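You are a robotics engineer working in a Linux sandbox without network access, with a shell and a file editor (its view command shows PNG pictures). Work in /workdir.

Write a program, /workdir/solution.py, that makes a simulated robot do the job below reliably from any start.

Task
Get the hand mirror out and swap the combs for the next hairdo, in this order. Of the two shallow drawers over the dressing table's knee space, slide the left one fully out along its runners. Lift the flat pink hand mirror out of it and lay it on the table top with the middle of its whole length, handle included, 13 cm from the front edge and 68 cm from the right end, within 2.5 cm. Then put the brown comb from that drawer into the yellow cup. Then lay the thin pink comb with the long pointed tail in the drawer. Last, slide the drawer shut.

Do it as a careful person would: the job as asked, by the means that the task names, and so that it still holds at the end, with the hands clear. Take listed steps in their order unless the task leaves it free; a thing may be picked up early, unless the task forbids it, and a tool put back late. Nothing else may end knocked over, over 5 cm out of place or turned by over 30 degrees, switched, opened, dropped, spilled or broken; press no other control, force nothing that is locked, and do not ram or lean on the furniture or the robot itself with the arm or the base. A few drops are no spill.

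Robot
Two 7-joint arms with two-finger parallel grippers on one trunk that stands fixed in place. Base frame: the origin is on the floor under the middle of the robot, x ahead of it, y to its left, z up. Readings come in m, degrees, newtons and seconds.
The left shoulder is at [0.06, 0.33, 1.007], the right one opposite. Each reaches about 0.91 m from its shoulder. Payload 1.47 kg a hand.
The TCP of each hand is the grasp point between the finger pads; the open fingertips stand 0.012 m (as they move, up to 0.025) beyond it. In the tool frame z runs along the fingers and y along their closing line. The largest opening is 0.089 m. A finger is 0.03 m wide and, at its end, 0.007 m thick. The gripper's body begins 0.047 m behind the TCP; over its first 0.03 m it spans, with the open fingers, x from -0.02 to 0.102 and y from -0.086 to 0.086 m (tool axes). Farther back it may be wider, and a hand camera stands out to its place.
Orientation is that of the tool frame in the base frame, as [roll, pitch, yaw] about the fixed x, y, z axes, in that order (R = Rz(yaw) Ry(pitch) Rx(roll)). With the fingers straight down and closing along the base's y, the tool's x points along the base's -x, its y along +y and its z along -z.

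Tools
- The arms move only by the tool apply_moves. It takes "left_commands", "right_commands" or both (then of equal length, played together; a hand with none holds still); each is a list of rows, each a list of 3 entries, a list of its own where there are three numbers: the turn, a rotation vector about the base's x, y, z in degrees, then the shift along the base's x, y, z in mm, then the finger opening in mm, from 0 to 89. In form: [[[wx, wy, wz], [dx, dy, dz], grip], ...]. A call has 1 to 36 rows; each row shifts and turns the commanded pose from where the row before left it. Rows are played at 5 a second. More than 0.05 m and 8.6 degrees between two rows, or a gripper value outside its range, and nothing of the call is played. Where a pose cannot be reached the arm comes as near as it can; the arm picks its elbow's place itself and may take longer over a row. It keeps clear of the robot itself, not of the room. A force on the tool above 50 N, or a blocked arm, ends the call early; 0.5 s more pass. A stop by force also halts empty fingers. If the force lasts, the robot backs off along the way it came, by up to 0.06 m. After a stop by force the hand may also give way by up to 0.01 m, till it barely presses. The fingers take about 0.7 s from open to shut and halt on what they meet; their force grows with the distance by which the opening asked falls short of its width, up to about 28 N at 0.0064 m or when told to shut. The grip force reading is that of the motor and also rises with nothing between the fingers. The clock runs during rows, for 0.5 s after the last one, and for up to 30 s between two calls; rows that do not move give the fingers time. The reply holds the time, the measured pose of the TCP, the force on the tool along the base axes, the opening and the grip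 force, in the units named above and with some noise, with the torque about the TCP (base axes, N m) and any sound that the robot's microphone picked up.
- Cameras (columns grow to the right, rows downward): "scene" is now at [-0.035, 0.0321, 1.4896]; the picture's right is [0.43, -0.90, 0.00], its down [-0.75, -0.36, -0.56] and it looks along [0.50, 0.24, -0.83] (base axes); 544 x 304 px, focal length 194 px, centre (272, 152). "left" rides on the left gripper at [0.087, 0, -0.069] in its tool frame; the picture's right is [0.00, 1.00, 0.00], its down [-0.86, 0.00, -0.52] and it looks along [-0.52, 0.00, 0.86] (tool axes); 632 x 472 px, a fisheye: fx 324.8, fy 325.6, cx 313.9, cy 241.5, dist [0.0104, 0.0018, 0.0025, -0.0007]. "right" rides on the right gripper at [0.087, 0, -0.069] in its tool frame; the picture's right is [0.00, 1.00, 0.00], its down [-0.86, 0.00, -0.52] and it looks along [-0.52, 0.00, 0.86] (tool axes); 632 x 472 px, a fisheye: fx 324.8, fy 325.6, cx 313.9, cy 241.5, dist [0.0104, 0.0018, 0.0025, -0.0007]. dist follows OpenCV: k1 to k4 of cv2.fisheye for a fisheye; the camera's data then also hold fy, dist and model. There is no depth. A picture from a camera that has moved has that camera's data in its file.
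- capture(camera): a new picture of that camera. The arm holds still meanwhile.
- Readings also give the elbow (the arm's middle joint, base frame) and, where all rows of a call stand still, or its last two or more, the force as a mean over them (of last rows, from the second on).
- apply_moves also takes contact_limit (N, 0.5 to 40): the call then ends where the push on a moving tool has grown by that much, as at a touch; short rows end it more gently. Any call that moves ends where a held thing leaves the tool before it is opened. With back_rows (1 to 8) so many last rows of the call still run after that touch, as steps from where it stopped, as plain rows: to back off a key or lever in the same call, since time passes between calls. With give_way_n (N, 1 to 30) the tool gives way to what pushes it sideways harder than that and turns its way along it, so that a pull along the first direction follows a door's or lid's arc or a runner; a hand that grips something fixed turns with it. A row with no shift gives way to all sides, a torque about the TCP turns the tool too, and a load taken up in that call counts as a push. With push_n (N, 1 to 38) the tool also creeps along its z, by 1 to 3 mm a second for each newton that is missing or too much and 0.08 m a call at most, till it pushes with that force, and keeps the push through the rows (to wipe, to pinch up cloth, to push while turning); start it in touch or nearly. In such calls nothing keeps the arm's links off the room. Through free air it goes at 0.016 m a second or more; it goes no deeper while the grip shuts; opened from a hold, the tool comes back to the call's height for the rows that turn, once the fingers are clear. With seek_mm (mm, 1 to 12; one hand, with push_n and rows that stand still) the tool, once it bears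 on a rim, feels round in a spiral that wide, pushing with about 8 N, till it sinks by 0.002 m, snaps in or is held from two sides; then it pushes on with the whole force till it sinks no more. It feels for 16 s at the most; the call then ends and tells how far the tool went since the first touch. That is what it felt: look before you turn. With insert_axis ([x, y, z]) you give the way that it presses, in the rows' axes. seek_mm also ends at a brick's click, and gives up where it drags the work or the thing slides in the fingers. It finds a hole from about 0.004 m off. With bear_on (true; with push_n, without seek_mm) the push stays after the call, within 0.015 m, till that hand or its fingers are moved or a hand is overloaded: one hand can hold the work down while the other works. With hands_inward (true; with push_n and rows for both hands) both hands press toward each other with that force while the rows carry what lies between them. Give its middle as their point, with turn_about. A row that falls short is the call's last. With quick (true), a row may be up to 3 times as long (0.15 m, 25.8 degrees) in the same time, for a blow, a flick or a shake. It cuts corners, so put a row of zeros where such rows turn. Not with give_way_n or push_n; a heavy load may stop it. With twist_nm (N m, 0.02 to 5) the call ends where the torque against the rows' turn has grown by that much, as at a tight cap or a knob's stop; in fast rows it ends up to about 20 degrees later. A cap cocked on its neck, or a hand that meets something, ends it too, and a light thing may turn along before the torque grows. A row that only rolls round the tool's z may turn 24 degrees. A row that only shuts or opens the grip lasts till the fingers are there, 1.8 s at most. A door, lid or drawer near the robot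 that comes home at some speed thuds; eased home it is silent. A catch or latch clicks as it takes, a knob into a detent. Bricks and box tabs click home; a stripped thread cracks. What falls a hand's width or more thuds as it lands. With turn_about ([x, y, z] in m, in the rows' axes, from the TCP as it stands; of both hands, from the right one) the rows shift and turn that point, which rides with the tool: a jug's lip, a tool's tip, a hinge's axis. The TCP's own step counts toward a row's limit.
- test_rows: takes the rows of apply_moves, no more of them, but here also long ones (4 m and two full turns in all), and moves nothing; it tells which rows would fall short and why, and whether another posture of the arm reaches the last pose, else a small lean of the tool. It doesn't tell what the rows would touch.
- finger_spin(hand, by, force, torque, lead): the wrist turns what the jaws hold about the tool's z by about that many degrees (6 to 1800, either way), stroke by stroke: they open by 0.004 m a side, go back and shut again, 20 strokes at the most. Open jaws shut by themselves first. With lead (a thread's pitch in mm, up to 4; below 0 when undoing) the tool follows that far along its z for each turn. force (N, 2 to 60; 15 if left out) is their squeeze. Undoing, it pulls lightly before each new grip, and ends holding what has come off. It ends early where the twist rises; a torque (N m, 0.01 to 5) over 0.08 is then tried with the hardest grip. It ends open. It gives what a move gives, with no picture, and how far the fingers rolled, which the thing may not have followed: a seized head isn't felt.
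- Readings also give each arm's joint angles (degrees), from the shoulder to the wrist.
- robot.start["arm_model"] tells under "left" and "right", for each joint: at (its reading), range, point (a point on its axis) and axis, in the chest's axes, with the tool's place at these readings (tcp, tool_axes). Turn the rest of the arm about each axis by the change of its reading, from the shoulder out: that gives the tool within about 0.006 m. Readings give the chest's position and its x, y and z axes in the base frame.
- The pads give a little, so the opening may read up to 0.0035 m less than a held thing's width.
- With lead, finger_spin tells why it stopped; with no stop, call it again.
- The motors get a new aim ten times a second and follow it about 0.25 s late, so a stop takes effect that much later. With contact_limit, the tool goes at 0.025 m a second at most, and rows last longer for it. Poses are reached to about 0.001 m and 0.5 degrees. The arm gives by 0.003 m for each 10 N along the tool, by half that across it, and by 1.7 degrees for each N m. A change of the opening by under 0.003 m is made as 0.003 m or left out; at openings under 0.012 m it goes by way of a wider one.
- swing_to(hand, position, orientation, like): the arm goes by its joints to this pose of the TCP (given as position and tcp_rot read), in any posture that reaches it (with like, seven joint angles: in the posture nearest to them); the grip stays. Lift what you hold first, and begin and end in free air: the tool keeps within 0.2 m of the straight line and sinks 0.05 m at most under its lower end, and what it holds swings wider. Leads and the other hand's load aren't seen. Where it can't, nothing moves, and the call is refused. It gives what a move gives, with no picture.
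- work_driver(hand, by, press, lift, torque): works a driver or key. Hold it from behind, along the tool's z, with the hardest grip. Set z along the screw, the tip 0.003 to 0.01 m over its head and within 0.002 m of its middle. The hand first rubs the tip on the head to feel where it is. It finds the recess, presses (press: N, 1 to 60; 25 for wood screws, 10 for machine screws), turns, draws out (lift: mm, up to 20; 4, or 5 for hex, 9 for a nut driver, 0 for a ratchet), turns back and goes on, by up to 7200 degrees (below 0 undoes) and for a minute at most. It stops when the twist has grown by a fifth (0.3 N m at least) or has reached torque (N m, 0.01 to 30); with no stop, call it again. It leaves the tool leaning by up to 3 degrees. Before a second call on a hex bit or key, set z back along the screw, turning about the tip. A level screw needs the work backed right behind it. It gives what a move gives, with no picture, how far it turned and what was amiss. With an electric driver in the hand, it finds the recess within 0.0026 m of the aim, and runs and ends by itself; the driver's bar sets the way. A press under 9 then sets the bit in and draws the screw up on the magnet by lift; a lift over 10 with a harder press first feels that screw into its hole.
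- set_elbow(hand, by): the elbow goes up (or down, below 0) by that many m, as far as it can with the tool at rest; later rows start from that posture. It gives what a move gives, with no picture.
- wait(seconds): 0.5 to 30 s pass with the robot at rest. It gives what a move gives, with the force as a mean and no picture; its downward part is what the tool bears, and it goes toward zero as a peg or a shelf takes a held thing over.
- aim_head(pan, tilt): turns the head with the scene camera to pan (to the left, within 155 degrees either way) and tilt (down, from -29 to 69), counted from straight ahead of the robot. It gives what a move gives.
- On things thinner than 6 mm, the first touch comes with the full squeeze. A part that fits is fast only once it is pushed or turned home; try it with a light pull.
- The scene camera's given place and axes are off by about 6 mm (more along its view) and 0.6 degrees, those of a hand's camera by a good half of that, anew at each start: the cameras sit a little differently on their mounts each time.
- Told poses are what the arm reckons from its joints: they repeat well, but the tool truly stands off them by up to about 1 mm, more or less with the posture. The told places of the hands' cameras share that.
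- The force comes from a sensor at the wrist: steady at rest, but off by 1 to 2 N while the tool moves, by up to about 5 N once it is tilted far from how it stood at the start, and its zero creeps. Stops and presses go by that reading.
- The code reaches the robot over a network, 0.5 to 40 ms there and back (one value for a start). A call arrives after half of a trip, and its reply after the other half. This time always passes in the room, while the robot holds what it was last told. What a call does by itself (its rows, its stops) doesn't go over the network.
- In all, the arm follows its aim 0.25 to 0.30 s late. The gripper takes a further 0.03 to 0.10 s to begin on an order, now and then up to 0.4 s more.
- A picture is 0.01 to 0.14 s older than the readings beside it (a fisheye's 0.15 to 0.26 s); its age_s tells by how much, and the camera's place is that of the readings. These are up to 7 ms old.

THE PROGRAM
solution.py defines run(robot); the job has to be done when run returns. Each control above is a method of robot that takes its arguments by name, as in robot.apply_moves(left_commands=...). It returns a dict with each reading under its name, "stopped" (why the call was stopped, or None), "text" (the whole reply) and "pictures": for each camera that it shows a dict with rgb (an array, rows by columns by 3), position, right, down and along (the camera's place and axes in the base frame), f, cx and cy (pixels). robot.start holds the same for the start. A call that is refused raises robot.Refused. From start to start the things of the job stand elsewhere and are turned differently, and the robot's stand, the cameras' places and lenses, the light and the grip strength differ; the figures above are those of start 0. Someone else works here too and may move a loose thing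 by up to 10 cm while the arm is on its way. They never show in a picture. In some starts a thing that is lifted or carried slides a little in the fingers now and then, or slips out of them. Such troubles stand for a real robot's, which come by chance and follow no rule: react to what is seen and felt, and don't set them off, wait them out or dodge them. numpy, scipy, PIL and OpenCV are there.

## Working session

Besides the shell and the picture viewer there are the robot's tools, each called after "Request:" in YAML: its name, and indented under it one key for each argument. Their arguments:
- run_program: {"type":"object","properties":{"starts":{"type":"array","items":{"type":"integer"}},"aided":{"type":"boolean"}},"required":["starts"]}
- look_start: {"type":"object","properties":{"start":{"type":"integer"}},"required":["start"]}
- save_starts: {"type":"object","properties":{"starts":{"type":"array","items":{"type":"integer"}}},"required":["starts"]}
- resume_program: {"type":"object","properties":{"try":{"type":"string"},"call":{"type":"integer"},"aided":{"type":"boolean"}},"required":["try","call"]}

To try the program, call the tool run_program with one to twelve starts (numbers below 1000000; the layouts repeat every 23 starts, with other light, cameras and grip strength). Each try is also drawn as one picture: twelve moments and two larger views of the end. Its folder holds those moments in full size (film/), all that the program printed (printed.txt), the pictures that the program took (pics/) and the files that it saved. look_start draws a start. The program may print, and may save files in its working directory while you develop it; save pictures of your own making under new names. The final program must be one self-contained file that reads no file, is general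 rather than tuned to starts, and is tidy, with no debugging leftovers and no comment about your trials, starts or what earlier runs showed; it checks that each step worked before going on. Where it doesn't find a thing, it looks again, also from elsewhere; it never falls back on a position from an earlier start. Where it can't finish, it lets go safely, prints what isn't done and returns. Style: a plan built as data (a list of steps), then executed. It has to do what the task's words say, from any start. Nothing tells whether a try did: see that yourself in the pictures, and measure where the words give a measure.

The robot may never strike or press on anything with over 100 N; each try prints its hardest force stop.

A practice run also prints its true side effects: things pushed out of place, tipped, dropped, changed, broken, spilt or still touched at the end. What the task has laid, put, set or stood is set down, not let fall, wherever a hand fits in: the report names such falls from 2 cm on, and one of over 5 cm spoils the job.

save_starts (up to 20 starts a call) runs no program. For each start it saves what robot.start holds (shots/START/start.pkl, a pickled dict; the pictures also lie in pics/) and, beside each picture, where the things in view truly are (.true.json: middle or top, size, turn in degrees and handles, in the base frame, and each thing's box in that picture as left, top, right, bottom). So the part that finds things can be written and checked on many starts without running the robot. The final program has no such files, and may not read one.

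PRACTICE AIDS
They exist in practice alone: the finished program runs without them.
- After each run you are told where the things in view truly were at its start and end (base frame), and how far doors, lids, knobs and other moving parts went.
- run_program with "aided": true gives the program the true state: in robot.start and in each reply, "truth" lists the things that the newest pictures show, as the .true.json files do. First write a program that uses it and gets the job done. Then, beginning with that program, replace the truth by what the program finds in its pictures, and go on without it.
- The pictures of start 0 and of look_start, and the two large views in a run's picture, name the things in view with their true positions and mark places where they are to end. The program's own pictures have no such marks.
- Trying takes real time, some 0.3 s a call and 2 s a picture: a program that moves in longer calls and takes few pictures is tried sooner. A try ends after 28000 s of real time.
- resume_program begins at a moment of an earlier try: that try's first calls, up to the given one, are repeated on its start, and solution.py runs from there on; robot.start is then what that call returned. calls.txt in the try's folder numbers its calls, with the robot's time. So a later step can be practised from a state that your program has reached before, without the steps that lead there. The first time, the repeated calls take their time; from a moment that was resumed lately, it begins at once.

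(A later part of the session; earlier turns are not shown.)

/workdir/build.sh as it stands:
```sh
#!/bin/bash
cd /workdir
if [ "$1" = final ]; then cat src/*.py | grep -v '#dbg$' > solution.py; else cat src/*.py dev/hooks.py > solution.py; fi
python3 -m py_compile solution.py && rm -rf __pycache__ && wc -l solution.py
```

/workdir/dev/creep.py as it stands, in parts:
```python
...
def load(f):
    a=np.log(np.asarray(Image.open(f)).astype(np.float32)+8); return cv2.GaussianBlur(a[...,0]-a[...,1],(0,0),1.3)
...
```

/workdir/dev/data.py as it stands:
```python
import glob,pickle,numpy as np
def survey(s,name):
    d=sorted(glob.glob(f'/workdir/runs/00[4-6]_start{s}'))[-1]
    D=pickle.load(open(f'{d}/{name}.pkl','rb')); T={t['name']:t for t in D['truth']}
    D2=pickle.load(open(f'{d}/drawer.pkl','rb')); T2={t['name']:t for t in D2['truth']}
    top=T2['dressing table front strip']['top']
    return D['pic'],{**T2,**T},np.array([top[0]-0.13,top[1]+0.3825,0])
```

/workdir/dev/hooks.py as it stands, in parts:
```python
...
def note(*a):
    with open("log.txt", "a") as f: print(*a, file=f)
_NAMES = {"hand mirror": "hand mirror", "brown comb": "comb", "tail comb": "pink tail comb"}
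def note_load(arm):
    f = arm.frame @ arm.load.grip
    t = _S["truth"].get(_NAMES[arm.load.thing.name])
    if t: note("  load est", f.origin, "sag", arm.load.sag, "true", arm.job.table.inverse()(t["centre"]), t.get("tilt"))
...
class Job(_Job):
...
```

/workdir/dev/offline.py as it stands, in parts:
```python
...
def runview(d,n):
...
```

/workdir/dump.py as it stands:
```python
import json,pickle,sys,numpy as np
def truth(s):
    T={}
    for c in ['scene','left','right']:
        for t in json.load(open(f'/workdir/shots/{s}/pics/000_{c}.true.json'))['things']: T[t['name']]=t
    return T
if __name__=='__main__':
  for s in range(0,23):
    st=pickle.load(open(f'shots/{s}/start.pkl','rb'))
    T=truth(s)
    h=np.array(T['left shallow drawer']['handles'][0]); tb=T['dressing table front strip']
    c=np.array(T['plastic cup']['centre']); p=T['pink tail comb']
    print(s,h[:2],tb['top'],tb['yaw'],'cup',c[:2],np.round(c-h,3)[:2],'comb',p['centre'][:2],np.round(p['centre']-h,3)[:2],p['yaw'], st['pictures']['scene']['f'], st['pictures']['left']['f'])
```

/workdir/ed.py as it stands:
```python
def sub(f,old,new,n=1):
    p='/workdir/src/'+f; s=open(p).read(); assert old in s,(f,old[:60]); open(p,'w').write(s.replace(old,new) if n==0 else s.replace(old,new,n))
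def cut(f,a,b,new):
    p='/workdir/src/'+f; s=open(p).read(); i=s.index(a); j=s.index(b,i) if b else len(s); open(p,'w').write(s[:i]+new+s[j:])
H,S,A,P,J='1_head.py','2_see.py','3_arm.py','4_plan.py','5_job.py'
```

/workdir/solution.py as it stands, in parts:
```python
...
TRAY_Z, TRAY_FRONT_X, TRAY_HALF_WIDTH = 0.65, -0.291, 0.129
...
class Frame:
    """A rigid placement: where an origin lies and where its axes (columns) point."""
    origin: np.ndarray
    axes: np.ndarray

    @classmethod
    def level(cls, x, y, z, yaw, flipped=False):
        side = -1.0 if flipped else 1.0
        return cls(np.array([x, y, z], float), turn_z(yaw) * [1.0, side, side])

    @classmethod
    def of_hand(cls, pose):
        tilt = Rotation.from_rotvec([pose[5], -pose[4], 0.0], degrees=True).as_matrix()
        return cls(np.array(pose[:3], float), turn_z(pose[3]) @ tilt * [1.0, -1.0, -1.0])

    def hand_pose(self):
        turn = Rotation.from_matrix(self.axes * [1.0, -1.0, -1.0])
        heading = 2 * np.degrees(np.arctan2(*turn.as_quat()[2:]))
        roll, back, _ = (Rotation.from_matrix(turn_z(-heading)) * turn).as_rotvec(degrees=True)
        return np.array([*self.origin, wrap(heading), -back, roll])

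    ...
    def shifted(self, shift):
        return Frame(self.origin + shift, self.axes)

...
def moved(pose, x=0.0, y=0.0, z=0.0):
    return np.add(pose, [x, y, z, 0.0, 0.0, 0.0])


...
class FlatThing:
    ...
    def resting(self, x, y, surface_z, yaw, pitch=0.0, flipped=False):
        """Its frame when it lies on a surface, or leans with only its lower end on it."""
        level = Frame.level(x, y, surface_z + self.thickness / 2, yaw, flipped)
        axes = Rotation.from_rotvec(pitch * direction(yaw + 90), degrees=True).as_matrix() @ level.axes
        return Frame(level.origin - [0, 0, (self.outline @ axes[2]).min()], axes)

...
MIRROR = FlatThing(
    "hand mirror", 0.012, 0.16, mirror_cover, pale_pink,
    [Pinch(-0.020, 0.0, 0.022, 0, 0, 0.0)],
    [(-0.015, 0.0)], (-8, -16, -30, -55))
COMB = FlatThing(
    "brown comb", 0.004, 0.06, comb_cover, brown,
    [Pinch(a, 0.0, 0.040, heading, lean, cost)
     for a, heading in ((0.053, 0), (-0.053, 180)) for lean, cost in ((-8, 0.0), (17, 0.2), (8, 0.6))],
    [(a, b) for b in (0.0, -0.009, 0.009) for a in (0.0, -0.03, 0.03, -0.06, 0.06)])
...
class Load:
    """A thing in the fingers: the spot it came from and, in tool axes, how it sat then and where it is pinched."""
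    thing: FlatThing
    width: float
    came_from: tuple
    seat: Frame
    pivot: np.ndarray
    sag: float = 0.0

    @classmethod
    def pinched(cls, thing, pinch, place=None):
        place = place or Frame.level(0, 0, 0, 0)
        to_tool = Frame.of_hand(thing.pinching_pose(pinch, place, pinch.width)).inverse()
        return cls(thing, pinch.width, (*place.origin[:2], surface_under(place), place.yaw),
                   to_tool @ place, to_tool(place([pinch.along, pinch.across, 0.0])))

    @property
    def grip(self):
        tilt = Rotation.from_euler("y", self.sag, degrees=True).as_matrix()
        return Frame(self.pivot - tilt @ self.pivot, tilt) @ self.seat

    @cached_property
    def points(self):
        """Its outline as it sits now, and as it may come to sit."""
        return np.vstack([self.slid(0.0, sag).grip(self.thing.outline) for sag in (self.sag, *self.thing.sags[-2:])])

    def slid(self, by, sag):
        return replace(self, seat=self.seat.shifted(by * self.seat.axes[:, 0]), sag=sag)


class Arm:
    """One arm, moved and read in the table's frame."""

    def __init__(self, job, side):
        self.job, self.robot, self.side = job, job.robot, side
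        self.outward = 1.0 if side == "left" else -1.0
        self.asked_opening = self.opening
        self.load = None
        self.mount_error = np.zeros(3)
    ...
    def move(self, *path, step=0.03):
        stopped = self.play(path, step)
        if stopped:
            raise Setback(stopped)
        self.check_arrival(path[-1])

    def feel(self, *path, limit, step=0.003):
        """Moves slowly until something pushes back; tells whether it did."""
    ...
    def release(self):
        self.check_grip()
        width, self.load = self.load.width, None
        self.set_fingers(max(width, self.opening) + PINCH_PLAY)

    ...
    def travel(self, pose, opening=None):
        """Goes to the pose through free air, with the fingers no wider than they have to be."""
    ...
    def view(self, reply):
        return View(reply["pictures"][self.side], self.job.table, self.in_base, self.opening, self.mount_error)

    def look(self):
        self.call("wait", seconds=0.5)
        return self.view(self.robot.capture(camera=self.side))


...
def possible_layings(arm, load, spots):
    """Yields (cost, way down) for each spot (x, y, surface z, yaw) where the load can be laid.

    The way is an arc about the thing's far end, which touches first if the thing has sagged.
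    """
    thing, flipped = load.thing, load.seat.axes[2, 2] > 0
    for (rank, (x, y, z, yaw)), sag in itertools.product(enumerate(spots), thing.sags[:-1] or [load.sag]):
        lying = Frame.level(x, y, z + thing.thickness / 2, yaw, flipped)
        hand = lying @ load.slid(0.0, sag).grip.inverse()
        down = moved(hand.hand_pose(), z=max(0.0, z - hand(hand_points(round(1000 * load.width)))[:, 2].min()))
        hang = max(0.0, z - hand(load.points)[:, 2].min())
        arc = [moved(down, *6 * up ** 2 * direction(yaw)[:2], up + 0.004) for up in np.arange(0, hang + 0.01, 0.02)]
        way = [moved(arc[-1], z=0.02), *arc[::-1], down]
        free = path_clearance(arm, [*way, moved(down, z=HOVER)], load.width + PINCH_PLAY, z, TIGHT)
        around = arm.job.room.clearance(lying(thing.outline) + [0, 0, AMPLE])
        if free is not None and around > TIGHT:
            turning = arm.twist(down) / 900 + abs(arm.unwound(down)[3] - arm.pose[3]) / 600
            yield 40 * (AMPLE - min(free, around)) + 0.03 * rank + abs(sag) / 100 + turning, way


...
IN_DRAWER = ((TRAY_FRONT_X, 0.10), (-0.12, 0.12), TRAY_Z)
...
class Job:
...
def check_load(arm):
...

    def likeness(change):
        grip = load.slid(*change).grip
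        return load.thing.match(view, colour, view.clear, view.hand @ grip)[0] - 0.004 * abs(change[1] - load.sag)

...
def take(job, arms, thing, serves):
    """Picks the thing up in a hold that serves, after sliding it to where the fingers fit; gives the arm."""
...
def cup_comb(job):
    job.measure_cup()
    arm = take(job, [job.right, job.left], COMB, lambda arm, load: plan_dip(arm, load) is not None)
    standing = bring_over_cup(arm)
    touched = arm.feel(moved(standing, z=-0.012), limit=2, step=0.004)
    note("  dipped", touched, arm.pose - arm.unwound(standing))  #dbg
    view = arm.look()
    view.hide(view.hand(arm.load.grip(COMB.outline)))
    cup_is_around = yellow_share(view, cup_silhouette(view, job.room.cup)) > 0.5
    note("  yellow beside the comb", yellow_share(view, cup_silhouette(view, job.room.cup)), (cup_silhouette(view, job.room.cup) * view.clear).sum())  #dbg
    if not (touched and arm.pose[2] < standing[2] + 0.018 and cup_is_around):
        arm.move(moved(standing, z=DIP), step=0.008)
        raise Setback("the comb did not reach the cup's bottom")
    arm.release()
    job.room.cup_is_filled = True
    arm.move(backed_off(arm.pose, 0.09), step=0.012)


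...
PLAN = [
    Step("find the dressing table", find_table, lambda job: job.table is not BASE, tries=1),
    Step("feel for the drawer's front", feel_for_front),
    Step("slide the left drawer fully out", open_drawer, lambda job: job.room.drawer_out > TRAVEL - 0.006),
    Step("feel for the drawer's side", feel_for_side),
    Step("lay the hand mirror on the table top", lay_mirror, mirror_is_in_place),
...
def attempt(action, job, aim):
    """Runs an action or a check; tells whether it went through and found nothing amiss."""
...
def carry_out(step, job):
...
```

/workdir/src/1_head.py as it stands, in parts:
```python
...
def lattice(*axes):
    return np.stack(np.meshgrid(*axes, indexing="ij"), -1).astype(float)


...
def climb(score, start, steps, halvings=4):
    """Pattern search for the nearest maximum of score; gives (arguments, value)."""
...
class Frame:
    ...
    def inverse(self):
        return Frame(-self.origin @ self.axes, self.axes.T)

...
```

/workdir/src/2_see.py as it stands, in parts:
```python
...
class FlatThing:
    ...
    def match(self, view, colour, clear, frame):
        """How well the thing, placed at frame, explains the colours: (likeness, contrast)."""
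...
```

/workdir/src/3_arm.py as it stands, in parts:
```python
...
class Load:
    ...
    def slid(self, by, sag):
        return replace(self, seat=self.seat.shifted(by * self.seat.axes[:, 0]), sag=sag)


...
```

Request:
resume_program:
  try: "035_start80"
  call: 106
  aided: true

```text
start 80: the program ran to its end; ended at 208 s after 7 calls; force stops 0; side effects: none; picture: runs/038_start80/film.png
truly, at the start (base frame, m): left shallow drawer middle [0.814, 0.082, 0.665], slid to 0.0 (shut 0.0, open 0.32); dressing table front strip top [0.78, -0.3, 0.76], turned -90.0 degrees; plastic cup middle [0.832, 0.124, 0.81], turned -33.0 degrees; pink tail comb middle [0.763, 0.222, 0.762], turned -178.0 degrees; grey tablet middle [0.505, 0.425, 0.856], turned -40.0 degrees; grey tablet stand middle [0.502, 0.421, 0.813], turned -40.0 degrees; tray release button middle [0.447, 0.322, 0.74], slid to -0.0 (shut 0.0, open 0.006)
truly, at the end (base frame, m): left shallow drawer middle [0.494, 0.082, 0.665], slid to 0.32 (shut 0.0, open 0.32); hand mirror middle [0.778, -0.199, 0.766], turned -30.0 degrees; dressing table front strip top [0.78, -0.3, 0.76], turned -90.0 degrees; comb middle [0.85, 0.127, 0.846], turned -170.0 degrees; plastic cup middle [0.832, 0.124, 0.81], turned -33.0 degrees; pink tail comb middle [0.763, 0.222, 0.762], turned -178.0 degrees; left shallow drawer tray top [0.552, 0.082, 0.65], turned -90.0 degrees; tablet power button middle [0.56, 0.423, 0.951], slid to -0.0 (shut 0.0, open 0.001); grey tablet middle [0.505, 0.425, 0.856], turned -40.0 degrees; grey tablet stand middle [0.502, 0.421, 0.813], turned -40.0 degrees; white teddy bear middle [0.821, 0.535, 0.816]; pink silk peony middle [0.91, 0.63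, 0.937], turned -63.0 degrees; high chair tray middle [0.449, 0.478, 0.741], slid to 0.0 (shut 0.0, open 0.07); tray release button middle [0.447, 0.322, 0.74], slid to -0.0 (shut 0.0, open 0.006); cream heart pot middle [0.935, 0.608, 0.914], turned -90.0 degrees; right little drawer middle [0.926, 0.535, 0.806], slid to 0.0 (shut 0.0, open 0.052)
truly, parts that move: left shallow drawer slides from 0 (shut) to 320 (open) mm: 0 at the start, 0 to 320 on the way, 320 at the end; tray release button slides from 0 (shut) to 6 (open) mm: -0 at the start, -0 to -0 on the way, -0 at the end; tablet power button slides from 0 (shut) to 1 (open) mm: -0 at the start, -0 to -0 on the way, -0 at the end; high chair tray slides from 0 (shut) to 70 (open) mm: 0 at the start, 0 to 0 on the way, 0 at the end; right little drawer slides from 0 (shut) to 52 (open) mm: 0 at the start, 0 to 0 on the way, 0 at the end
True [-0.0195 -0.4497  1.0499 -0.0302 30.137  22.1852] [-22.3, 0.3, 10.5, 113.8, 39.0, 46.0, -34.6]
```

```bash
cd /workdir && ./L 038_start80 "." 200 | sed -E 's/ F \[[^]]*\]//' | cut -c1-150 | head -20
```

```text
/workdir/runs/038_start80
2 l t196.1 [-0.0202 0.3581 1.0499] [-0. 30. -22.] o 0.0889 0.1 q [-63, 6, 45, 109, 35, 50, -38] ez 1.29 
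3 r t196.8 [0.1371 0.0314 0.9069] [15. 102. -0.] o 0.0559 0.0 q [63, 118, -126, 63, -43, -2, 176] ez 0.90 
4 r t198.0 [0.1343 0.0312 0.9063] [15. 102. -0.] o 0.0559 0.0 q [64, 118, -124, 64, -44, -2, 175] ez 0.90 
5 swing r t204.0 [-0.0933 -0.1095 1.0503] [15. 102. -0.] o 0.0559 0.1 q [-73, -84, 98, 141, 25, -53, 68] ez 1.03 
6 swing r t206.9 [-0.0195 -0.4498 1.0501] [-0. 30. 22.] o 0.0559 0.1 q [-22, 0, 10, 114, 39, 46, -35] ez 1.30 
7 r t208.1 [-0.0195 -0.4497 1.0499] [-0. 30. 22.] o 0.0889 0.1 q [-22, 0, 10, 114, 39, 46, -35] ez 1.30 
cpu 0.05404674400000001
```

```bash
cd /workdir; ./build.sh
```

```text
1494 solution.py
```

Request:
run_program:
  starts: [71,80,86,74,76,83]
  aided: true

```text
start 71: the program ran to its end; ended at 332 s after 177 calls; force stops 0; side effects: none; picture: runs/039_start71/film.png
truly, at the start (base frame, m): left shallow drawer middle [0.814, 0.032, 0.665], slid to 0.0 (shut 0.0, open 0.32); dressing table front strip top [0.78, -0.35, 0.76], turned -90.0 degrees; plastic cup middle [0.828, 0.004, 0.81], turned 119.0 degrees; pink tail comb middle [0.759, 0.176, 0.762], turned 43.0 degrees; grey tablet middle [0.505, 0.375, 0.856], turned -39.0 degrees; tray release button middle [0.447, 0.272, 0.74], slid to -0.0 (shut 0.0, open 0.006); grey tablet stand middle [0.502, 0.371, 0.813], turned -39.0 degrees
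truly, at the end (base frame, m): left shallow drawer middle [0.814, 0.032, 0.665], slid to 0.0 (shut 0.0, open 0.32); hand mirror middle [0.781, -0.248, 0.766], turned -30.0 degrees; dressing table front strip top [0.78, -0.35, 0.76], turned -90.0 degrees; comb middle [0.845, 0.013, 0.846], turned 27.0 degrees; plastic cup middle [0.828, 0.004, 0.81], turned 118.0 degrees; pink tail comb middle [0.826, 0.033, 0.652], turned 59.0 degrees; grey tablet middle [0.505, 0.375, 0.856], turned -39.0 degrees; grey tablet stand middle [0.502, 0.371, 0.813], turned -39.0 degrees; white teddy bear middle [0.821, 0.485, 0.816]; pink silk peony middle [0.91, 0.58, 0.937], turned -63.0 degrees; high chair tray middle [0.449, 0.428, 0.741], slid to 0.0 (shut 0.0, open 0.07); cream heart pot middle [0.935, 0.558, 0.914], turned -90.0 degrees; tray release button middle [0.447, 0.272, 0.74], slid to -0.0 (shut 0.0, open 0.006); right little drawer middle [0.926, 0.485, 0.806], slid to 0.0 (shut 0.0, open 0.052); purple wide-tooth comb middle [0.936, -0.359, 0.762], turned -87.0 degrees; middle little drawer middle [0.925, 0.571, 0.806], slid to 0.0 (shut 0.0, open 0.052)
truly, parts that move: left shallow drawer slides from 0 (shut) to 320 (open) mm: 0 at the start, 0 to 320 on the way, 0 at the end; tray release button slides from 0 (shut) to 6 (open) mm: -0 at the start, -0 to -0 on the way, -0 at the end; high chair tray slides from 0 (shut) to 70 (open) mm: 0 at the start, 0 to 0 on the way, 0 at the end; right little drawer slides from 0 (shut) to 52 (open) mm: 0 at the start, 0 to 0 on the way, 0 at the end; tablet power button slides from 0 (shut) to 1 (open) mm: -0 at the start, -0 to -0 on the way, -0 at the end; middle little drawer slides from 0 (shut) to 52 (open) mm: 0 at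 the start, 0 to 0 on the way, 0 at the end; right shallow drawer slides from 0 (shut) to 320 (open) mm: 0 at the start, 0 to 0 on the way, 0 at the end; spray trigger turns from 0 (shut) to 18 (open) degrees: -0 at the start, -0 to -0 on the way, -0 at the end
The job is done.

start 80: the program ran to its end; ended at 512 s after 298 calls; force stops 0; side effects: none; picture: runs/039_start80/film.png
truly, at the start (base frame, m): left shallow drawer middle [0.814, 0.082, 0.665], slid to 0.0 (shut 0.0, open 0.32); dressing table front strip top [0.78, -0.3, 0.76], turned -90.0 degrees; plastic cup middle [0.832, 0.124, 0.81], turned -33.0 degrees; pink tail comb middle [0.763, 0.222, 0.762], turned -178.0 degrees; grey tablet middle [0.505, 0.425, 0.856], turned -40.0 degrees; grey tablet stand middle [0.502, 0.421, 0.813], turned -40.0 degrees; tray release button middle [0.447, 0.322, 0.74], slid to -0.0 (shut 0.0, open 0.006)
truly, at the end (base frame, m): left shallow drawer middle [0.814, 0.082, 0.665], slid to 0.0 (shut 0.0, open 0.32); hand mirror middle [0.781, -0.199, 0.766], turned -30.0 degrees; dressing table front strip top [0.78, -0.3, 0.76], turned -90.0 degrees; comb middle [0.845, 0.137, 0.846], turned 45.0 degrees; plastic cup middle [0.832, 0.124, 0.81], turned -32.0 degrees; pink tail comb middle [0.844, 0.085, 0.652], turned 89.0 degrees; grey tablet middle [0.505, 0.425, 0.856], turned -40.0 degrees; grey tablet stand middle [0.502, 0.421, 0.813], turned -40.0 degrees; white teddy bear middle [0.821, 0.535, 0.816]; pink silk peony middle [0.91, 0.63, 0.937], turned -63.0 degrees; high chair tray middle [0.449, 0.478, 0.741], slid to 0.0 (shut 0.0, open 0.07); cream heart pot middle [0.935, 0.608, 0.914], turned -90.0 degrees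; tray release button middle [0.447, 0.322, 0.74], slid to -0.0 (shut 0.0, open 0.006); right little drawer middle [0.926, 0.535, 0.806], slid to 0.0 (shut 0.0, open 0.052); purple wide-tooth comb middle [0.936, -0.309, 0.762], turned -87.0 degrees; middle little drawer middle [0.926, 0.621, 0.806], slid to 0.0 (shut 0.0, open 0.052)
truly, parts that move: left shallow drawer slides from 0 (shut) to 320 (open) mm: 0 at the start, 0 to 320 on the way, 0 at the end; tray release button slides from 0 (shut) to 6 (open) mm: -0 at the start, -0 to -0 on the way, -0 at the end; high chair tray slides from 0 (shut) to 70 (open) mm: 0 at the start, 0 to 0 on the way, 0 at the end; right little drawer slides from 0 (shut) to 52 (open) mm: 0 at the start, 0 to 0 on the way, 0 at the end; tablet power button slides from 0 (shut) to 1 (open) mm: -0 at the start, -0 to -0 on the way, -0 at the end; middle little drawer slides from 0 (shut) to 52 (open) mm: 0 at the start, 0 to 0 on the way, 0 at the end; right shallow drawer slides from 0 (shut) to 320 (open) mm: 0 at the start, 0 to 0 on the way, 0 at the end; spray trigger turns from 0 (shut) to 18 (open) degrees: -0 at the start, -0 to -0 on the way, -0 at the end
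Trying to put the brown comb into the yellow cup: the comb did not reach the cup's bottom.
Trying to put the brown comb into the yellow cup: the comb did not reach the cup's bottom.
Trying to let go: there is no room to lay the brown comb down.
The job is done.

start 86: the program ran to its end; ended at 300 s after 168 calls; force stops 0; side effects: none; picture: runs/039_start86/film.png
truly, at the start (base frame, m): left shallow drawer middle [0.764, 0.132, 0.665], slid to 0.0 (shut 0.0, open 0.32); dressing table front strip top [0.73, -0.25, 0.76], turned -90.0 degrees; plastic cup middle [0.793, 0.185, 0.81], turned 98.0 degrees; pink tail comb middle [0.657, 0.239, 0.762], turned -63.0 degrees; tablet power button middle [0.509, 0.473, 0.951], slid to -0.0 (shut 0.0, open 0.001); grey tablet middle [0.455, 0.475, 0.856], turned -39.0 degrees; tray release button middle [0.397, 0.372, 0.74], slid to -0.0 (shut 0.0, open 0.006); grey tablet stand middle [0.452, 0.471, 0.813], turned -39.0 degrees; high chair tray middle [0.399, 0.528, 0.741], slid to 0.0 (shut 0.0, open 0.07)
truly, at the end (base frame, m): left shallow drawer middle [0.764, 0.132, 0.665], slid to 0.0 (shut 0.0, open 0.32); hand mirror middle [0.729, -0.149, 0.766], turned -60.0 degrees; dressing table front strip top [0.73, -0.25, 0.76], turned -90.0 degrees; comb middle [0.811, 0.182, 0.846], turned -11.0 degrees; plastic cup middle [0.793, 0.185, 0.81], turned 98.0 degrees; pink tail comb middle [0.773, 0.131, 0.652], turned -61.0 degrees; grey tablet middle [0.455, 0.475, 0.856], turned -39.0 degrees; grey tablet stand middle [0.452, 0.471, 0.813], turned -39.0 degrees; white teddy bear middle [0.771, 0.585, 0.816]; pink silk peony middle [0.86, 0.68, 0.937], turned -63.0 degrees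; high chair tray middle [0.399, 0.528, 0.741], slid to 0.0 (shut 0.0, open 0.07); cream heart pot middle [0.885, 0.658, 0.914], turned -90.0 degrees; tray release button middle [0.397, 0.372, 0.74], slid to -0.0 (shut 0.0, open 0.006); right little drawer middle [0.876, 0.585, 0.806], slid to 0.0 (shut 0.0, open 0.052); purple wide-tooth comb middle [0.886, -0.259, 0.762], turned -87.0 degrees; middle little drawer middle [0.875, 0.671, 0.806], slid to 0.0 (shut 0.0, open 0.052)
truly, parts that move: left shallow drawer slides from 0 (shut) to 320 (open) mm: 0 at the start, 0 to 320 on the way, 0 at the end; tablet power button slides from 0 (shut) to 1 (open) mm: -0 at the start, -0 to -0 on the way, -0 at the end; tray release button slides from 0 (shut) to 6 (open) mm: -0 at the start, -0 to -0 on the way, -0 at the end; high chair tray slides from 0 (shut) to 70 (open) mm: 0 at the start, 0 to 0 on the way, 0 at the end; right little drawer slides from 0 (shut) to 52 (open) mm: 0 at the start, 0 to 0 on the way, 0 at the end; middle little drawer slides from 0 (shut) to 52 (open) mm: 0 at the start, 0 to 0 on the way, 0 at the end; right shallow drawer slides from 0 (shut) to 320 (open) mm: 0 at the start, 0 to 0 on the way, 0 at the end; spray trigger turns from 0 (shut) to 18 (open) degrees: -0 at the start, -0 to -0 on the way, -0 at the end
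The job is done.

start 74: the program ran to its end; ended at 314 s after 176 calls; force stops 0; side effects: none; picture: runs/039_start74/film.png
truly, at the start (base frame, m): left shallow drawer middle [0.764, 0.132, 0.665], slid to 0.0 (shut 0.0, open 0.32); dressing table front strip top [0.73, -0.25, 0.76], turned -90.0 degrees; plastic cup middle [0.636, 0.088, 0.81], turned 11.0 degrees; pink tail comb middle [0.706, 0.155, 0.762], turned -87.0 degrees; tablet power button middle [0.509, 0.473, 0.951], slid to -0.0 (shut 0.0, open 0.001); grey tablet middle [0.455, 0.475, 0.856], turned -39.0 degrees; tray release button middle [0.397, 0.372, 0.74], slid to -0.0 (shut 0.0, open 0.006); grey tablet stand middle [0.452, 0.471, 0.813], turned -39.0 degrees
truly, at the end (base frame, m): left shallow drawer middle [0.764, 0.132, 0.665], slid to 0.0 (shut 0.0, open 0.32); hand mirror middle [0.731, -0.148, 0.766], turned -60.0 degrees; dressing table front strip top [0.73, -0.25, 0.76], turned -90.0 degrees; comb middle [0.651, 0.099, 0.846], turned 36.0 degrees; plastic cup middle [0.636, 0.088, 0.81], turned 11.0 degrees; pink tail comb middle [0.794, 0.131, 0.652], turned -90.0 degrees; grey tablet middle [0.455, 0.475, 0.856], turned -39.0 degrees; grey tablet stand middle [0.452, 0.471, 0.813], turned -39.0 degrees; white teddy bear middle [0.771, 0.585, 0.816]; pink silk peony middle [0.86, 0.68, 0.937], turned -63.0 degrees; high chair tray middle [0.399, 0.528, 0.741], slid to 0.0 (shut 0.0, open 0.07); tray release button middle [0.397, 0.372, 0.74], slid to -0.0 (shut 0.0, open 0.006); cream heart pot middle [0.885, 0.658, 0.914], turned -90.0 degrees; right little drawer middle [0.876, 0.585, 0.806], slid to 0.0 (shut 0.0, open 0.052);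 purple wide-tooth comb middle [0.886, -0.259, 0.762], turned -87.0 degrees; middle little drawer middle [0.875, 0.671, 0.806], slid to 0.0 (shut 0.0, open 0.052)
truly, parts that move: left shallow drawer slides from 0 (shut) to 320 (open) mm: 0 at the start, 0 to 320 on the way, 0 at the end; tablet power button slides from 0 (shut) to 1 (open) mm: -0 at the start, -0 to -0 on the way, -0 at the end; tray release button slides from 0 (shut) to 6 (open) mm: -0 at the start, -0 to -0 on the way, -0 at the end; high chair tray slides from 0 (shut) to 70 (open) mm: 0 at the start, 0 to 0 on the way, 0 at the end; right little drawer slides from 0 (shut) to 52 (open) mm: 0 at the start, 0 to 0 on the way, 0 at the end; middle little drawer slides from 0 (shut) to 52 (open) mm: 0 at the start, 0 to 0 on the way, 0 at the end; right shallow drawer slides from 0 (shut) to 320 (open) mm: 0 at the start, 0 to 0 on the way, 0 at the end; pink claw clip jaw turns from 0 (shut) to 58 (open) degrees: -0 at the start, -0 to -0 on the way, -0 at the end
The job is done.

start 76: the program ran to its end; ended at 348 s after 208 calls; force stops 0; side effects: none; picture: runs/039_start76/film.png
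truly, at the start (base frame, m): left shallow drawer middle [0.764, 0.132, 0.665], slid to 0.0 (shut 0.0, open 0.32); dressing table front strip top [0.73, -0.25, 0.76], turned -90.0 degrees; plastic cup middle [0.646, 0.12, 0.81], turned -140.0 degrees; pink tail comb middle [0.714, 0.205, 0.762], turned -90.0 degrees; tablet power button middle [0.51, 0.473, 0.951], slid to -0.0 (shut 0.0, open 0.001); grey tablet middle [0.455, 0.475, 0.856], turned -40.0 degrees; grey tablet stand middle [0.452, 0.471, 0.813], turned -40.0 degrees; tray release button middle [0.397, 0.372, 0.74], slid to -0.0 (shut 0.0, open 0.006)
truly, at the end (base frame, m): left shallow drawer middle [0.764, 0.132, 0.665], slid to 0.0 (shut 0.0, open 0.32); hand mirror middle [0.733, -0.145, 0.766], turned -60.0 degrees; dressing table front strip top [0.73, -0.25, 0.76], turned -90.0 degrees; comb middle [0.66, 0.131, 0.846], turned 40.0 degrees; plastic cup middle [0.646, 0.12, 0.81], turned -140.0 degrees; pink tail comb middle [0.775, 0.128, 0.652], turned -60.0 degrees; grey tablet middle [0.455, 0.475, 0.856], turned -40.0 degrees; grey tablet stand middle [0.452, 0.471, 0.813], turned -40.0 degrees; white teddy bear middle [0.771, 0.585, 0.816]; pink silk peony middle [0.86, 0.68, 0.937], turned -63.0 degrees; high chair tray middle [0.399, 0.528, 0.741], slid to 0.0 (shut 0.0, open 0.07); tray release button middle [0.397, 0.372, 0.74], slid to -0.0 (shut 0.0, open 0.006); cream heart pot middle [0.885, 0.658, 0.914], turned -90.0 degrees; right little drawer middle [0.876, 0.585, 0.806], slid to 0.0 (shut 0.0, open 0.052); purple wide-tooth comb middle [0.886, -0.259, 0.762], turned -87.0 degrees; middle little drawer middle [0.876, 0.671, 0.806], slid to 0.0 (shut 0.0, open 0.052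)
truly, parts that move: left shallow drawer slides from 0 (shut) to 320 (open) mm: 0 at the start, 0 to 320 on the way, 0 at the end; tablet power button slides from 0 (shut) to 1 (open) mm: -0 at the start, -0 to -0 on the way, -0 at the end; tray release button slides from 0 (shut) to 6 (open) mm: -0 at the start, -0 to -0 on the way, -0 at the end; high chair tray slides from 0 (shut) to 70 (open) mm: 0 at the start, 0 to 0 on the way, 0 at the end; right little drawer slides from 0 (shut) to 52 (open) mm: 0 at the start, 0 to 0 on the way, 0 at the end; middle little drawer slides from 0 (shut) to 52 (open) mm: 0 at the start, 0 to 0 on the way, 0 at the end; right shallow drawer slides from 0 (shut) to 320 (open) mm: 0 at the start, 0 to 0 on the way, 0 at the end; spray trigger turns from 0 (shut) to 18 (open) degrees: -0 at the start, -0 to -0 on the way, -0 at the end
Trying to put the brown comb into the yellow cup: stopped in row 4 (right hand): the held thing left the tool; the commanded pose is now the measured one.
The job is done.

start 83: the program ran to its end; ended at 300 s after 166 calls; force stops 0; side effects: none; picture: runs/039_start83/film.png
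truly, at the start (base frame, m): left shallow drawer middle [0.814, 0.082, 0.665], slid to 0.0 (shut 0.0, open 0.32); dressing table front strip top [0.78, -0.3, 0.76], turned -90.0 degrees; plastic cup middle [0.703, 0.055, 0.81], turned -93.0 degrees; pink tail comb middle [0.752, 0.214, 0.762], turned -31.0 degrees; grey tablet middle [0.505, 0.425, 0.856], turned -40.0 degrees; tray release button middle [0.447, 0.322, 0.74], slid to -0.0 (shut 0.0, open 0.006)
truly, at the end (base frame, m): left shallow drawer middle [0.814, 0.082, 0.665], slid to 0.0 (shut 0.0, open 0.32); hand mirror middle [0.782, -0.201, 0.766], turned -32.0 degrees; dressing table front strip top [0.78, -0.3, 0.76], turned -90.0 degrees; comb middle [0.72, 0.064, 0.846], turned -152.0 degrees; plastic cup middle [0.703, 0.055, 0.81], turned -92.0 degrees; pink tail comb middle [0.824, 0.079, 0.652], turned -61.0 degrees; grey tablet middle [0.505, 0.425, 0.856], turned -40.0 degrees; grey tablet stand middle [0.502, 0.421, 0.813], turned -40.0 degrees; white teddy bear middle [0.821, 0.535, 0.816]; pink silk peony middle [0.91, 0.63, 0.937], turned -63.0 degrees; high chair tray middle [0.449, 0.478, 0.741], slid to 0.0 (shut 0.0, open 0.07); cream heart pot middle [0.935, 0.608, 0.914], turned -90.0 degrees; tray release button middle [0.447, 0.322, 0.74], slid to -0.0 (shut 0.0, open 0.006); right little drawer middle [0.926, 0.535, 0.806], slid to 0.0 (shut 0.0, open 0.052); purple wide-tooth comb middle [0.936, -0.309, 0.762], turned -87.0 degrees; middle little drawer middle [0.926, 0.621, 0.806], slid to 0.0 (shut 0.0, open 0.052)
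truly, parts that move: left shallow drawer slides from 0 (shut) to 320 (open) mm: 0 at the start, 0 to 320 on the way, 0 at the end; tray release button slides from 0 (shut) to 6 (open) mm: -0 at the start, -0 to -0 on the way, -0 at the end; high chair tray slides from 0 (shut) to 70 (open) mm: 0 at the start, 0 to 0 on the way, 0 at the end; right little drawer slides from 0 (shut) to 52 (open) mm: 0 at the start, 0 to 0 on the way, 0 at the end; middle little drawer slides from 0 (shut) to 52 (open) mm: 0 at the start, 0 to 0 on the way, 0 at the end; tablet power button slides from 0 (shut) to 1 (open) mm: -0 at the start, -0 to -0 on the way, -0 at the end; right shallow drawer slides from 0 (shut) to 320 (open) mm: 0 at the start, 0 to 0 on the way, 0 at the end; clip box lid turns from 0 (shut) to 105 (open) degrees: -0 at the start, -0 to -0 on the way, -0 at the end
The job is done.
```

```bash
cd /workdir; ./L 039_start80 "STEP put the brown" 220 | grep -E "action Grasp|in hand|load est|^ dip|yellow|SETBACK|lim2|laid" | sed -E 's/ Pinch\(along=/ a/; s/across.*heading=/h/; s/ o 0.*q / q /' | cut -c1-150 | head -34
```

```text
STEP put the brown comb into the yellow cup
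 action Grasp left [-0.0928 -0.0616 0.6749 -85.2 17. 0. ] a0.053, h0, lean=17, cost=0.2) None
 action Grasp left [-0.0869 -0.0599 0.6749 -84. 17. 0. ] a0.053, h0, lean=17, cost=0.2) None
 dip left [0.1806 0.0443 0.915 -14.7138 97. 0. ]
 in hand -0.0307 0.8 like 0.77 before 0.0 0.75
 load est [0.19 0.0404 0.9406] sag 0.75 true [0.195 0.0393 0.97 ] 80
 dip left [0.1859 0.0429 0.9456 -14.7138 96.25 0. ]
 in hand 0.0293 0.8 like 0.78 before 0.8 0.77
 load est [0.1938 0.0404 0.9715] sag 0.75 true [0.199 0.0393 1. ] 79
 dip left [0.1859 0.0429 0.9456 -14.7138 96.25 0. ]
111 l t203.1 [0.1859 0.0436 0.9329] [-15. 96. 0.] F [1.0, 0.4, -0.1] q [2, 74, 26, 72, -9, -58, -20] ez 1.04 lim2 
 dipped False [-0. 0.0007 -0.0127 -0.0928 0.1491 0.1698]
 yellow beside the comb 0.95749664 1548.0
SETBACK put the brown comb into the yellow cup the comb did not reach the cup's bottom
 in hand 0.0330 2.2 like 0.69 before 0.8 0.57
 load est [-0.1248 -0.0318 0.6739] sag 2.25 true [-0.1248 -0.0278 0.676 ] 1
 in hand -0.0022 4.5 like 0.75 before 2.2 0.73
 load est [-0.1255 -0.0015 0.6756] sag 2.25 true [-0.1249 0.0022 0.677 ] 2
 laid TOUCH6
STEP put the brown comb into the yellow cup
 action Grasp left [-0.126 -0.0581 0.6749 269.4 17. 0. ] a-0.053, h180, lean=17, cost=0.2) None
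 action Grasp left [-0.1224 -0.0588 0.6749 -90. 17. 0. ] a0.053, h0, lean=17, cost=0.2) None
 dip left [0.1806 0.0448 0.915 -14.6791 97. 0. ]
 in hand -0.0360 3.8 like 0.76 before 0.0 0.72
 load est [0.1943 0.0409 0.934 ] sag 3.75 true [0.1949 0.0413 0.968 ] 80
 dip left [0.1875 0.043 0.952 -14.6791 93.25 0. ]
 in hand 0.0088 3.8 like 0.77 before 3.8 0.77
 load est [0.1933 0.041 0.9705] sag 3.75 true [0.1959 0.0413 1.004 ] 76
 dip left [0.1875 0.043 0.952 -14.6791 93.25 0. ]
178 l t303.1 [0.188 0.0428 0.9396] [-15. 93. 0.] F [0.7, 0.4, 0.2] q [0, 70, 27, 76, -7, -54, -21] ez 1.06 lim2 
 dipped False [0.0006 -0.0002 -0.0124 -0.2611 -0.0503 0.0637]
 yellow beside the comb 0.8913075 1582.0
SETBACK put the brown comb into the yellow cup the comb did not reach the cup's bottom
 in hand -0.0215 8.0 like 0.66 before 3.8 0.56
```

```bash
cd /workdir && ./L 039_start80 "STEP put the brown" 220 | grep -E "in hand|load est|^ dip|yellow|SETBACK|laid" | cut -c1-110 | sed -n 27,46p; cat > dev/t13.py <<'EOF'
exec(open('/workdir/dev/offline.py').read())
from multiprocessing import Pool
cv2.setNumThreads(1)
jobs=[]
for d in sorted(glob.glob('/workdir/runs/028*')+glob.glob('/workdir/runs/03[0459]_*')+glob.glob('/workdir/runs/04*')):
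    L=open(d+'/log.txt').read().split('\n'); first=False
    for a,b in zip(L,L[1:]):
        if b.startswith('  touch '): first=True
        if b.startswith('  in hand') and 'capture' in a and first: jobs.append((d,int(a.split()[0]))); first=False
def do(j):
    v=runview(*j); L=v.load; T=v.truth.get({'brown comb':'comb','tail comb':'pink tail comb'}.get(L.thing.name,L.thing.name))
    if T is None: return None
    c=L.seat.inverse()(v.hand.inverse()(T[0])); piv=L.seat.inverse()(L.pivot)
    slip=(np.hypot(*(c-piv)[[0,2]])-abs(piv[0]))*-np.sign(piv[0])
    col=L.thing.colour(v); out=[]
    for clear,prior in ((v.clear,0),(v.clear*(v.yellow<.2),0),(v.clear,2.5),(v.clear*(v.yellow<.2),2.5)):
        f=lambda ch: L.thing.match(v,col,clear,v.hand@L.slid(*ch).grip)[0]-.004*abs(ch[1])-prior*abs(ch[0])
        g=lattice(np.arange(-0.03,0.031,0.005),np.arange(-45,46,5)).reshape(-1,2)
        ch,b=climb(f,max(g,key=f),[.003,3.],3)
        if not b>max(.6,f([0,0])+.02): ch=np.zeros(2)
        fr=v.hand@L.slid(*ch).grip
        out.append((round(1000*ch[0]),round(ch[1]),round(1000*np.linalg.norm(fr.origin-T[0]))))
    return (L.thing.name,j[0][-11:],j[1],'true',(1000*c).round(),'tilt',T[2],round(np.degrees(np.arccos(abs((v.hand@L.grip).axes[2,2])))),*out)
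with Pool(2) as p: R=[r for r in p.map(do,jobs) if r]
for n in ('hand mirror','brown comb','tail comb'):
    X=[r for r in R if r[0]==n]; print(n,len(X),[sorted(r[-4+k][2] for r in X)[-4:] for k in range(4)])
    for r in X:
        if n!='hand mirror' and (max(o[2] for o in r[-4:])>6 or np.abs(r[4]).max()>5): print('  ',*r[1:])
EOF
OMP_NUM_THREADS=1 python3 dev/t13.py | cut -c1-150
```

```text
SETBACK put the brown comb into the yellow cup the comb did not reach the cup's bottom
 in hand -0.0215 8.0 like 0.66 before 3.8 0.56
 load est [-0.1225 0.0229 0.6677] sag 8.0 true [-0.1218 -0.0318 0.679 ] 3
SETBACK let go there is no room to lay the brown comb down
STEP put the brown comb into the yellow cup
 dip right [0.1736 0.0338 0.8955 45.6813 77. 0. ]
 in hand -0.0015 0.8 like 0.72 before 0.0 0.72
 load est [0.1877 0.0489 0.9726] sag 0.0 true [0.1889 0.0483 0.972 ] 85
 dip right [0.1736 0.0338 0.8955 45.6813 77. 0. ]
 dipped True [0.0002 -0.0002 0.0003 0.215 -0.1996 0.1572]
 yellow beside the comb 0.8005365 4391.0
 in hand 0.0008 0.0 like 0.86 before 0.0 0.85
 load est [-0.1244 0.0009 0.6751] sag 0.0 true [-0.1239 0.0042 0.674 ] 0
 laid TOUCH5/workdir/dev/t13.py:23: RuntimeWarning: invalid value encountered in arccos
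  return (L.thing.name,j[0][-11:],j[1],'true',(1000*c).round(),'tilt',T[2],round(np.degrees(np.arccos(abs((v.hand@L.grip).axes[2,2])))),*out)
multiprocessing.pool.RemoteTraceback: 
"""
Traceback (most recent call last):
  File "/workdir/dev/t13.py", line 23, in do
    return (L.thing.name,j[0][-11:],j[1],'true',(1000*c).round(),'tilt',T[2],round(np.degrees(np.arccos(abs((v.hand@L.grip).axes[2,2])))),*out)
                                                                             ~~~~~^^^^^^^^^^^^^^^^^^^^^^^^^^^^^^^^^^^^^^^^^^^^^^^^^^^^^^^
ValueError: cannot convert float NaN to integer
"""

The above exception was the direct cause of the following exception:

Traceback (most recent call last):
  File "/workdir/dev/t13.py", line 24, in <module>
    with Pool(2) as p: R=[r for r in p.map(do,jobs) if r]
                                     ~~~~~^^^^^^^^^
ValueError: cannot convert float NaN to integer
```

```bash
cd /workdir && sed -i 's/np.arccos(abs((v.hand@L.grip).axes\[2,2\]))/np.arccos(min(1,abs((v.hand@L.grip).axes[2,2])))/' dev/t13.py && OMP_NUM_THREADS=1 python3 dev/t13.py | cut -c1-150
```

```text
hand mirror 37 [[4, 5, 8, 17], [4, 5, 8, 17], [4, 5, 8, 9], [4, 5, 8, 9]]
brown comb 50 [[12, 14, 30, 34], [13, 13, 30, 34], [4, 4, 4, 4], [4, 4, 4, 13]]
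   030_start15 161 true [  2.   0. -10.] tilt 66 57 (-8, 7, 12) (-8, 1, 13) (1, 10, 2) (-7, 0, 13)
   030_start16 93 true [-1. -1.  1.] tilt 57 57 (10, 0, 11) (10, 0, 11) (0, 0, 1) (0, 0, 1)
   030_start16 161 true [ 3. -1. -1.] tilt 57 57 (-11, 2, 14) (-10, 0, 13) (2, 4, 3) (0, 0, 3)
   030_start18 141 true [-3.  1. -7.] tilt 64 57 (-4, 11, 4) (-5, 6, 1) (-3, 12, 4) (-5, 6, 1)
   039_start80 102 true [-1. -0.  1.] tilt 80 80 (-31, 1, 30) (-31, 1, 30) (0, 0, 1) (0, 0, 1)
   039_start80 169 true [-2. -1.  1.] tilt 80 80 (-36, 4, 34) (-36, 4, 34) (0, 0, 2) (0, 0, 2)
tail comb 36 [[4, 4, 5, 12], [4, 4, 5, 12], [4, 4, 5, 25], [4, 4, 5, 25]]
   035_start77 145 true [23. -0.  9.] tilt 13 0 (25, 3, 12) (25, 3, 12) (0, 0, 25) (0, 0, 25)
```

```bash
cd /workdir && grep -h "in hand" runs/035_start77/log.txt; cat > e_tmp.py <<'EOF'
from ed import *
cut(A, "    pivot: np.ndarray\n", "    @classmethod\n    def pinched", '''    pivot: np.ndarray
    slip: float = 0.0
    sag: float = 0.0

''')
cut(A, "        return Frame(self.pivot - tilt", "class Arm:", '''        return Frame(self.pivot - tilt @ self.pivot, tilt) @ self.seat.shifted(self.slip * self.seat.axes[:, 0])

    @cached_property
    def points(self):
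        """Its outline as it sits now, and as it may come to sit."""
        return np.vstack([replace(self, sag=sag).grip(self.thing.outline) for sag in (self.sag, *self.thing.sags[-2:])])


''')
sub(P, "load.slid(0.0, sag).grip", "replace(load, sag=sag).grip")
cut(J, "    def likeness(change):", "    note_load(arm)", '''    def likeness(seating):
        slip, sag = seating
        frame = view.hand @ replace(load, slip=slip, sag=sag).grip
        return load.thing.match(view, colour, view.clear, frame)[0] - abs(slip) - 0.004 * abs(sag - load.sag)

    guesses = lattice(np.arange(-0.03, 0.031, 0.005), load.sag + np.arange(-45, 46, 5)).reshape(-1, 2)
    (slip, sag), found = climb(likeness, max(guesses, key=likeness), [0.003, 3.0], 3)
    note("  in hand %.4f %.1f like %.2f before %.1f %.2f" % (slip, sag, found, load.sag, likeness([load.slip, load.sag])))  #dbg
    if found > max(0.6, likeness([load.slip, load.sag]) + 0.02):
        arm.load = replace(load, slip=slip, sag=sag)
''')
sub(J, "arm.feel(moved(standing, z=-0.012), limit=2", "arm.feel(moved(standing, z=-0.045), limit=2")
sub(J, "arm.pose[2] < standing[2] + 0.018 and", "arm.pose[2] < standing[2] + 0.045 and")
EOF
python3 e_tmp.py && cat > dev/exp_lean.py <<'EOF'

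def _run(robot):
    job = Job(robot)
    for step in PLAN[:5]: carry_out(step, job)
    arm = job.right
    def true(n):
        t = {t["name"]: t for t in job.readings["truth"]}[n]
        return job.table.inverse()(t["centre"]).round(3), t["yaw"], t["tilt"]
    def prop(thing, n, x, y, yaw, pitch):
        job.set_down.discard(thing)
        take(job, [arm], thing, lambda a, l: True)
        pose = (thing.resting(x, y, TRAY_Z, yaw, pitch, arm.load.seat.axes[2, 2] > 0) @ arm.load.grip.inverse()).hand_pose()
        arm.travel(moved(pose, z=0.11)); arm.feel(moved(pose, z=0.004), limit=12, step=0.005); arm.release(); arm.move(moved(arm.pose, z=0.06))
        job.whereabouts[thing] = IN_DRAWER; arm.look(); print("propped", *true(n))
    for args in ((-0.17, 0.062, -90, 18), (-0.13, 0.085, -65, 24), (-0.17, -0.03, -100, -15)):
        try: prop(MIRROR, "hand mirror", *args)
        except Setback as e: print("setup", e); attempt(let_go, job, "let go")
        print(carry_out(PLAN[4], job), *true("hand mirror"))
    try: prop(COMB, "comb", -0.15, 0.062, 90, -22)
    except Setback as e: print("setup", e); attempt(let_go, job, "let go")
    print(carry_out(PLAN[5], job))
EOF
cat src/*.py dev/hooks.py dev/exp_lean.py > solution.py && python3 -m py_compile solution.py && grep -n "slid(" src/*.py; echo built
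```

```text
  in hand 0.0008 0.0 like 0.82 before 0.0 0.82
  in hand 0.0015 0.8 like 0.85 before 0.0 0.83
  in hand 0.0250 3.0 like 0.80 before 0.0 0.72
  in hand 0.0008 3.8 like 0.82 before 3.0 0.82
built
```

Request:
run_program:
  starts: [2]
  aided: true

```text
start 2: the program ran to its end; ended at 793 s after 410 calls; force stops 0; side effects: none; picture: runs/040_start2/film.png
truly, at the start (base frame, m): left shallow drawer middle [0.814, 0.032, 0.665], slid to 0.0 (shut 0.0, open 0.32); dressing table front strip top [0.78, -0.35, 0.76], turned -90.0 degrees; plastic cup middle [0.828, 0.004, 0.81], turned 119.0 degrees; pink tail comb middle [0.759, 0.176, 0.762], turned 43.0 degrees; grey tablet middle [0.505, 0.375, 0.856], turned -39.0 degrees; grey tablet stand middle [0.502, 0.371, 0.813], turned -39.0 degrees; tray release button middle [0.447, 0.272, 0.74], slid to -0.0 (shut 0.0, open 0.006); high chair tray middle [0.449, 0.428, 0.741], slid to 0.0 (shut 0.0, open 0.07)
truly, at the end (base frame, m): left shallow drawer middle [0.494, 0.032, 0.665], slid to 0.32 (shut 0.0, open 0.32); hand mirror middle [0.782, -0.248, 0.766], turned -30.0 degrees; dressing table front strip top [0.78, -0.35, 0.76], turned -90.0 degrees; comb middle [0.845, 0.012, 0.846], turned 25.0 degrees; plastic cup middle [0.828, 0.004, 0.81], turned 119.0 degrees; pink tail comb middle [0.759, 0.176, 0.762], turned 43.0 degrees; left shallow drawer tray top [0.552, 0.033, 0.65], turned -90.0 degrees; tablet power button middle [0.56, 0.373, 0.951], slid to -0.0 (shut 0.0, open 0.001); grey tablet middle [0.505, 0.375, 0.856], turned -39.0 degrees; grey tablet stand middle [0.502, 0.371, 0.813], turned -39.0 degrees; white teddy bear middle [0.821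, 0.485, 0.816]; pink silk peony middle [0.91, 0.58, 0.937], turned -63.0 degrees; high chair tray middle [0.449, 0.428, 0.741], slid to 0.0 (shut 0.0, open 0.07); tray release button middle [0.447, 0.272, 0.74], slid to -0.0 (shut 0.0, open 0.006); cream heart pot middle [0.935, 0.558, 0.914], turned -90.0 degrees; right little drawer middle [0.926, 0.485, 0.806], slid to 0.0 (shut 0.0, open 0.052)
truly, parts that move: left shallow drawer slides from 0 (shut) to 320 (open) mm: 0 at the start, 0 to 320 on the way, 320 at the end; tray release button slides from 0 (shut) to 6 (open) mm: -0 at the start, -0 to -0 on the way, -0 at the end; high chair tray slides from 0 (shut) to 70 (open) mm: 0 at the start, 0 to 0 on the way, 0 at the end; right little drawer slides from 0 (shut) to 52 (open) mm: 0 at the start, 0 to 0 on the way, 0 at the end; tablet power button slides from 0 (shut) to 1 (open) mm: -0 at the start, -0 to -0 on the way, -0 at the end; middle little drawer slides from 0 (shut) to 52 (open) mm: 0 at the start, 0 to 0 on the way, 0 at the end; right shallow drawer slides from 0 (shut) to 320 (open) mm: 0 at the start, 0 to 0 on the way, 0 at the end; spray trigger turns from 0 (shut) to 18 (open) degrees: -0 at the start, -0 to -0 on the way, -0 at the end
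propped [-0.17   0.056  0.69 ] -90.0 17
True [ 0.132 -0.28   0.766] -30.0 0
propped [-0.132  0.074  0.692] -62.0 19
True [ 0.133 -0.281  0.766] -29.0 0
propped [-0.171 -0.033  0.685] -100.0 16
True [ 0.133 -0.28   0.766] -30.0 0
propped [-0.15   0.063  0.683] -90.0 21
Trying to put the brown comb into the yellow cup: the comb cannot be brought over the cup.
True
```

```bash
cd /workdir; ./L 040_start2 "STEP put the brown" 220 | grep -E "action Grasp|in hand|load est|^ dip|yellow|SETBACK|laid|^ touch" | sed -E 's/ Pinch\(along=/ a/; s/across.*heading=/h/' | cut -c1-130 | head -22
```

```text
STEP put the brown comb into the yellow cup
 action Grasp right [-0.1434 0.0287 0.6734 260.4 -8. 0. ] a-0.053, h180, lean=-8, cost=0.0) None
 action Grasp right [-0.1487 -0.0009 0.6823 -90. -3. 0. ] a0.053, h0, lean=17, cost=0.2) None
 action Grasp right [-0.1486 -0.0021 0.6825 -90. -3.75 0. ] a0.053, h0, lean=17, cost=0.2) None
 touch False [-0.0001 -0.0005 -0.0062 -0.0094 0.15 0.2996]
 dip right [0.1773 -0.0287 0.9157 23.5072 97. 0. ]
 in hand -0.0050 -8.0 like 0.66 before 0.0 0.63
 load est [0.1826 -0.025 0.9675] sag -8.0 true [0.1832 -0.0249 0.97 ] 79
SETBACK put the brown comb into the yellow cup the comb cannot be brought over the cup
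 in hand -0.0007 -8.0 like 0.53 before -8.0 0.52
 load est [-0.1443 -0.0005 0.6749] sag -8.0 true [-0.1428 0.0011 0.675 ] 8
 laid TOUCH5
STEP put the brown comb into the yellow cup
 action Grasp right [-0.1142 0.0544 0.6749 60. 17. 0. ] a-0.053, h180, lean=17, cost=0.2) None
 action Grasp right [-0.1143 0.0563 0.6749 60. 17. 0. ] a-0.053, h180, lean=17, cost=0.2) None
 touch True [0.0003 0.0001 0.0004 0. -0.1 -0. ]
 dip right [0.1768 -0.0282 0.915 23.5522 97. 0. ]
 in hand 0.0030 0.0 like 0.64 before 0.0 0.62
 load est [0.1897 -0.022 0.9709] sag 0.0 true [0.1902 -0.0229 0.968 ] 80
 dip right [0.1768 -0.0282 0.915 23.5522 97. 0. ]
 dipped True [-0.0006 0.0003 0.0024 0.0654 -0.0025 0.291 ]
 yellow beside the comb 0.97883934 1595.0
```

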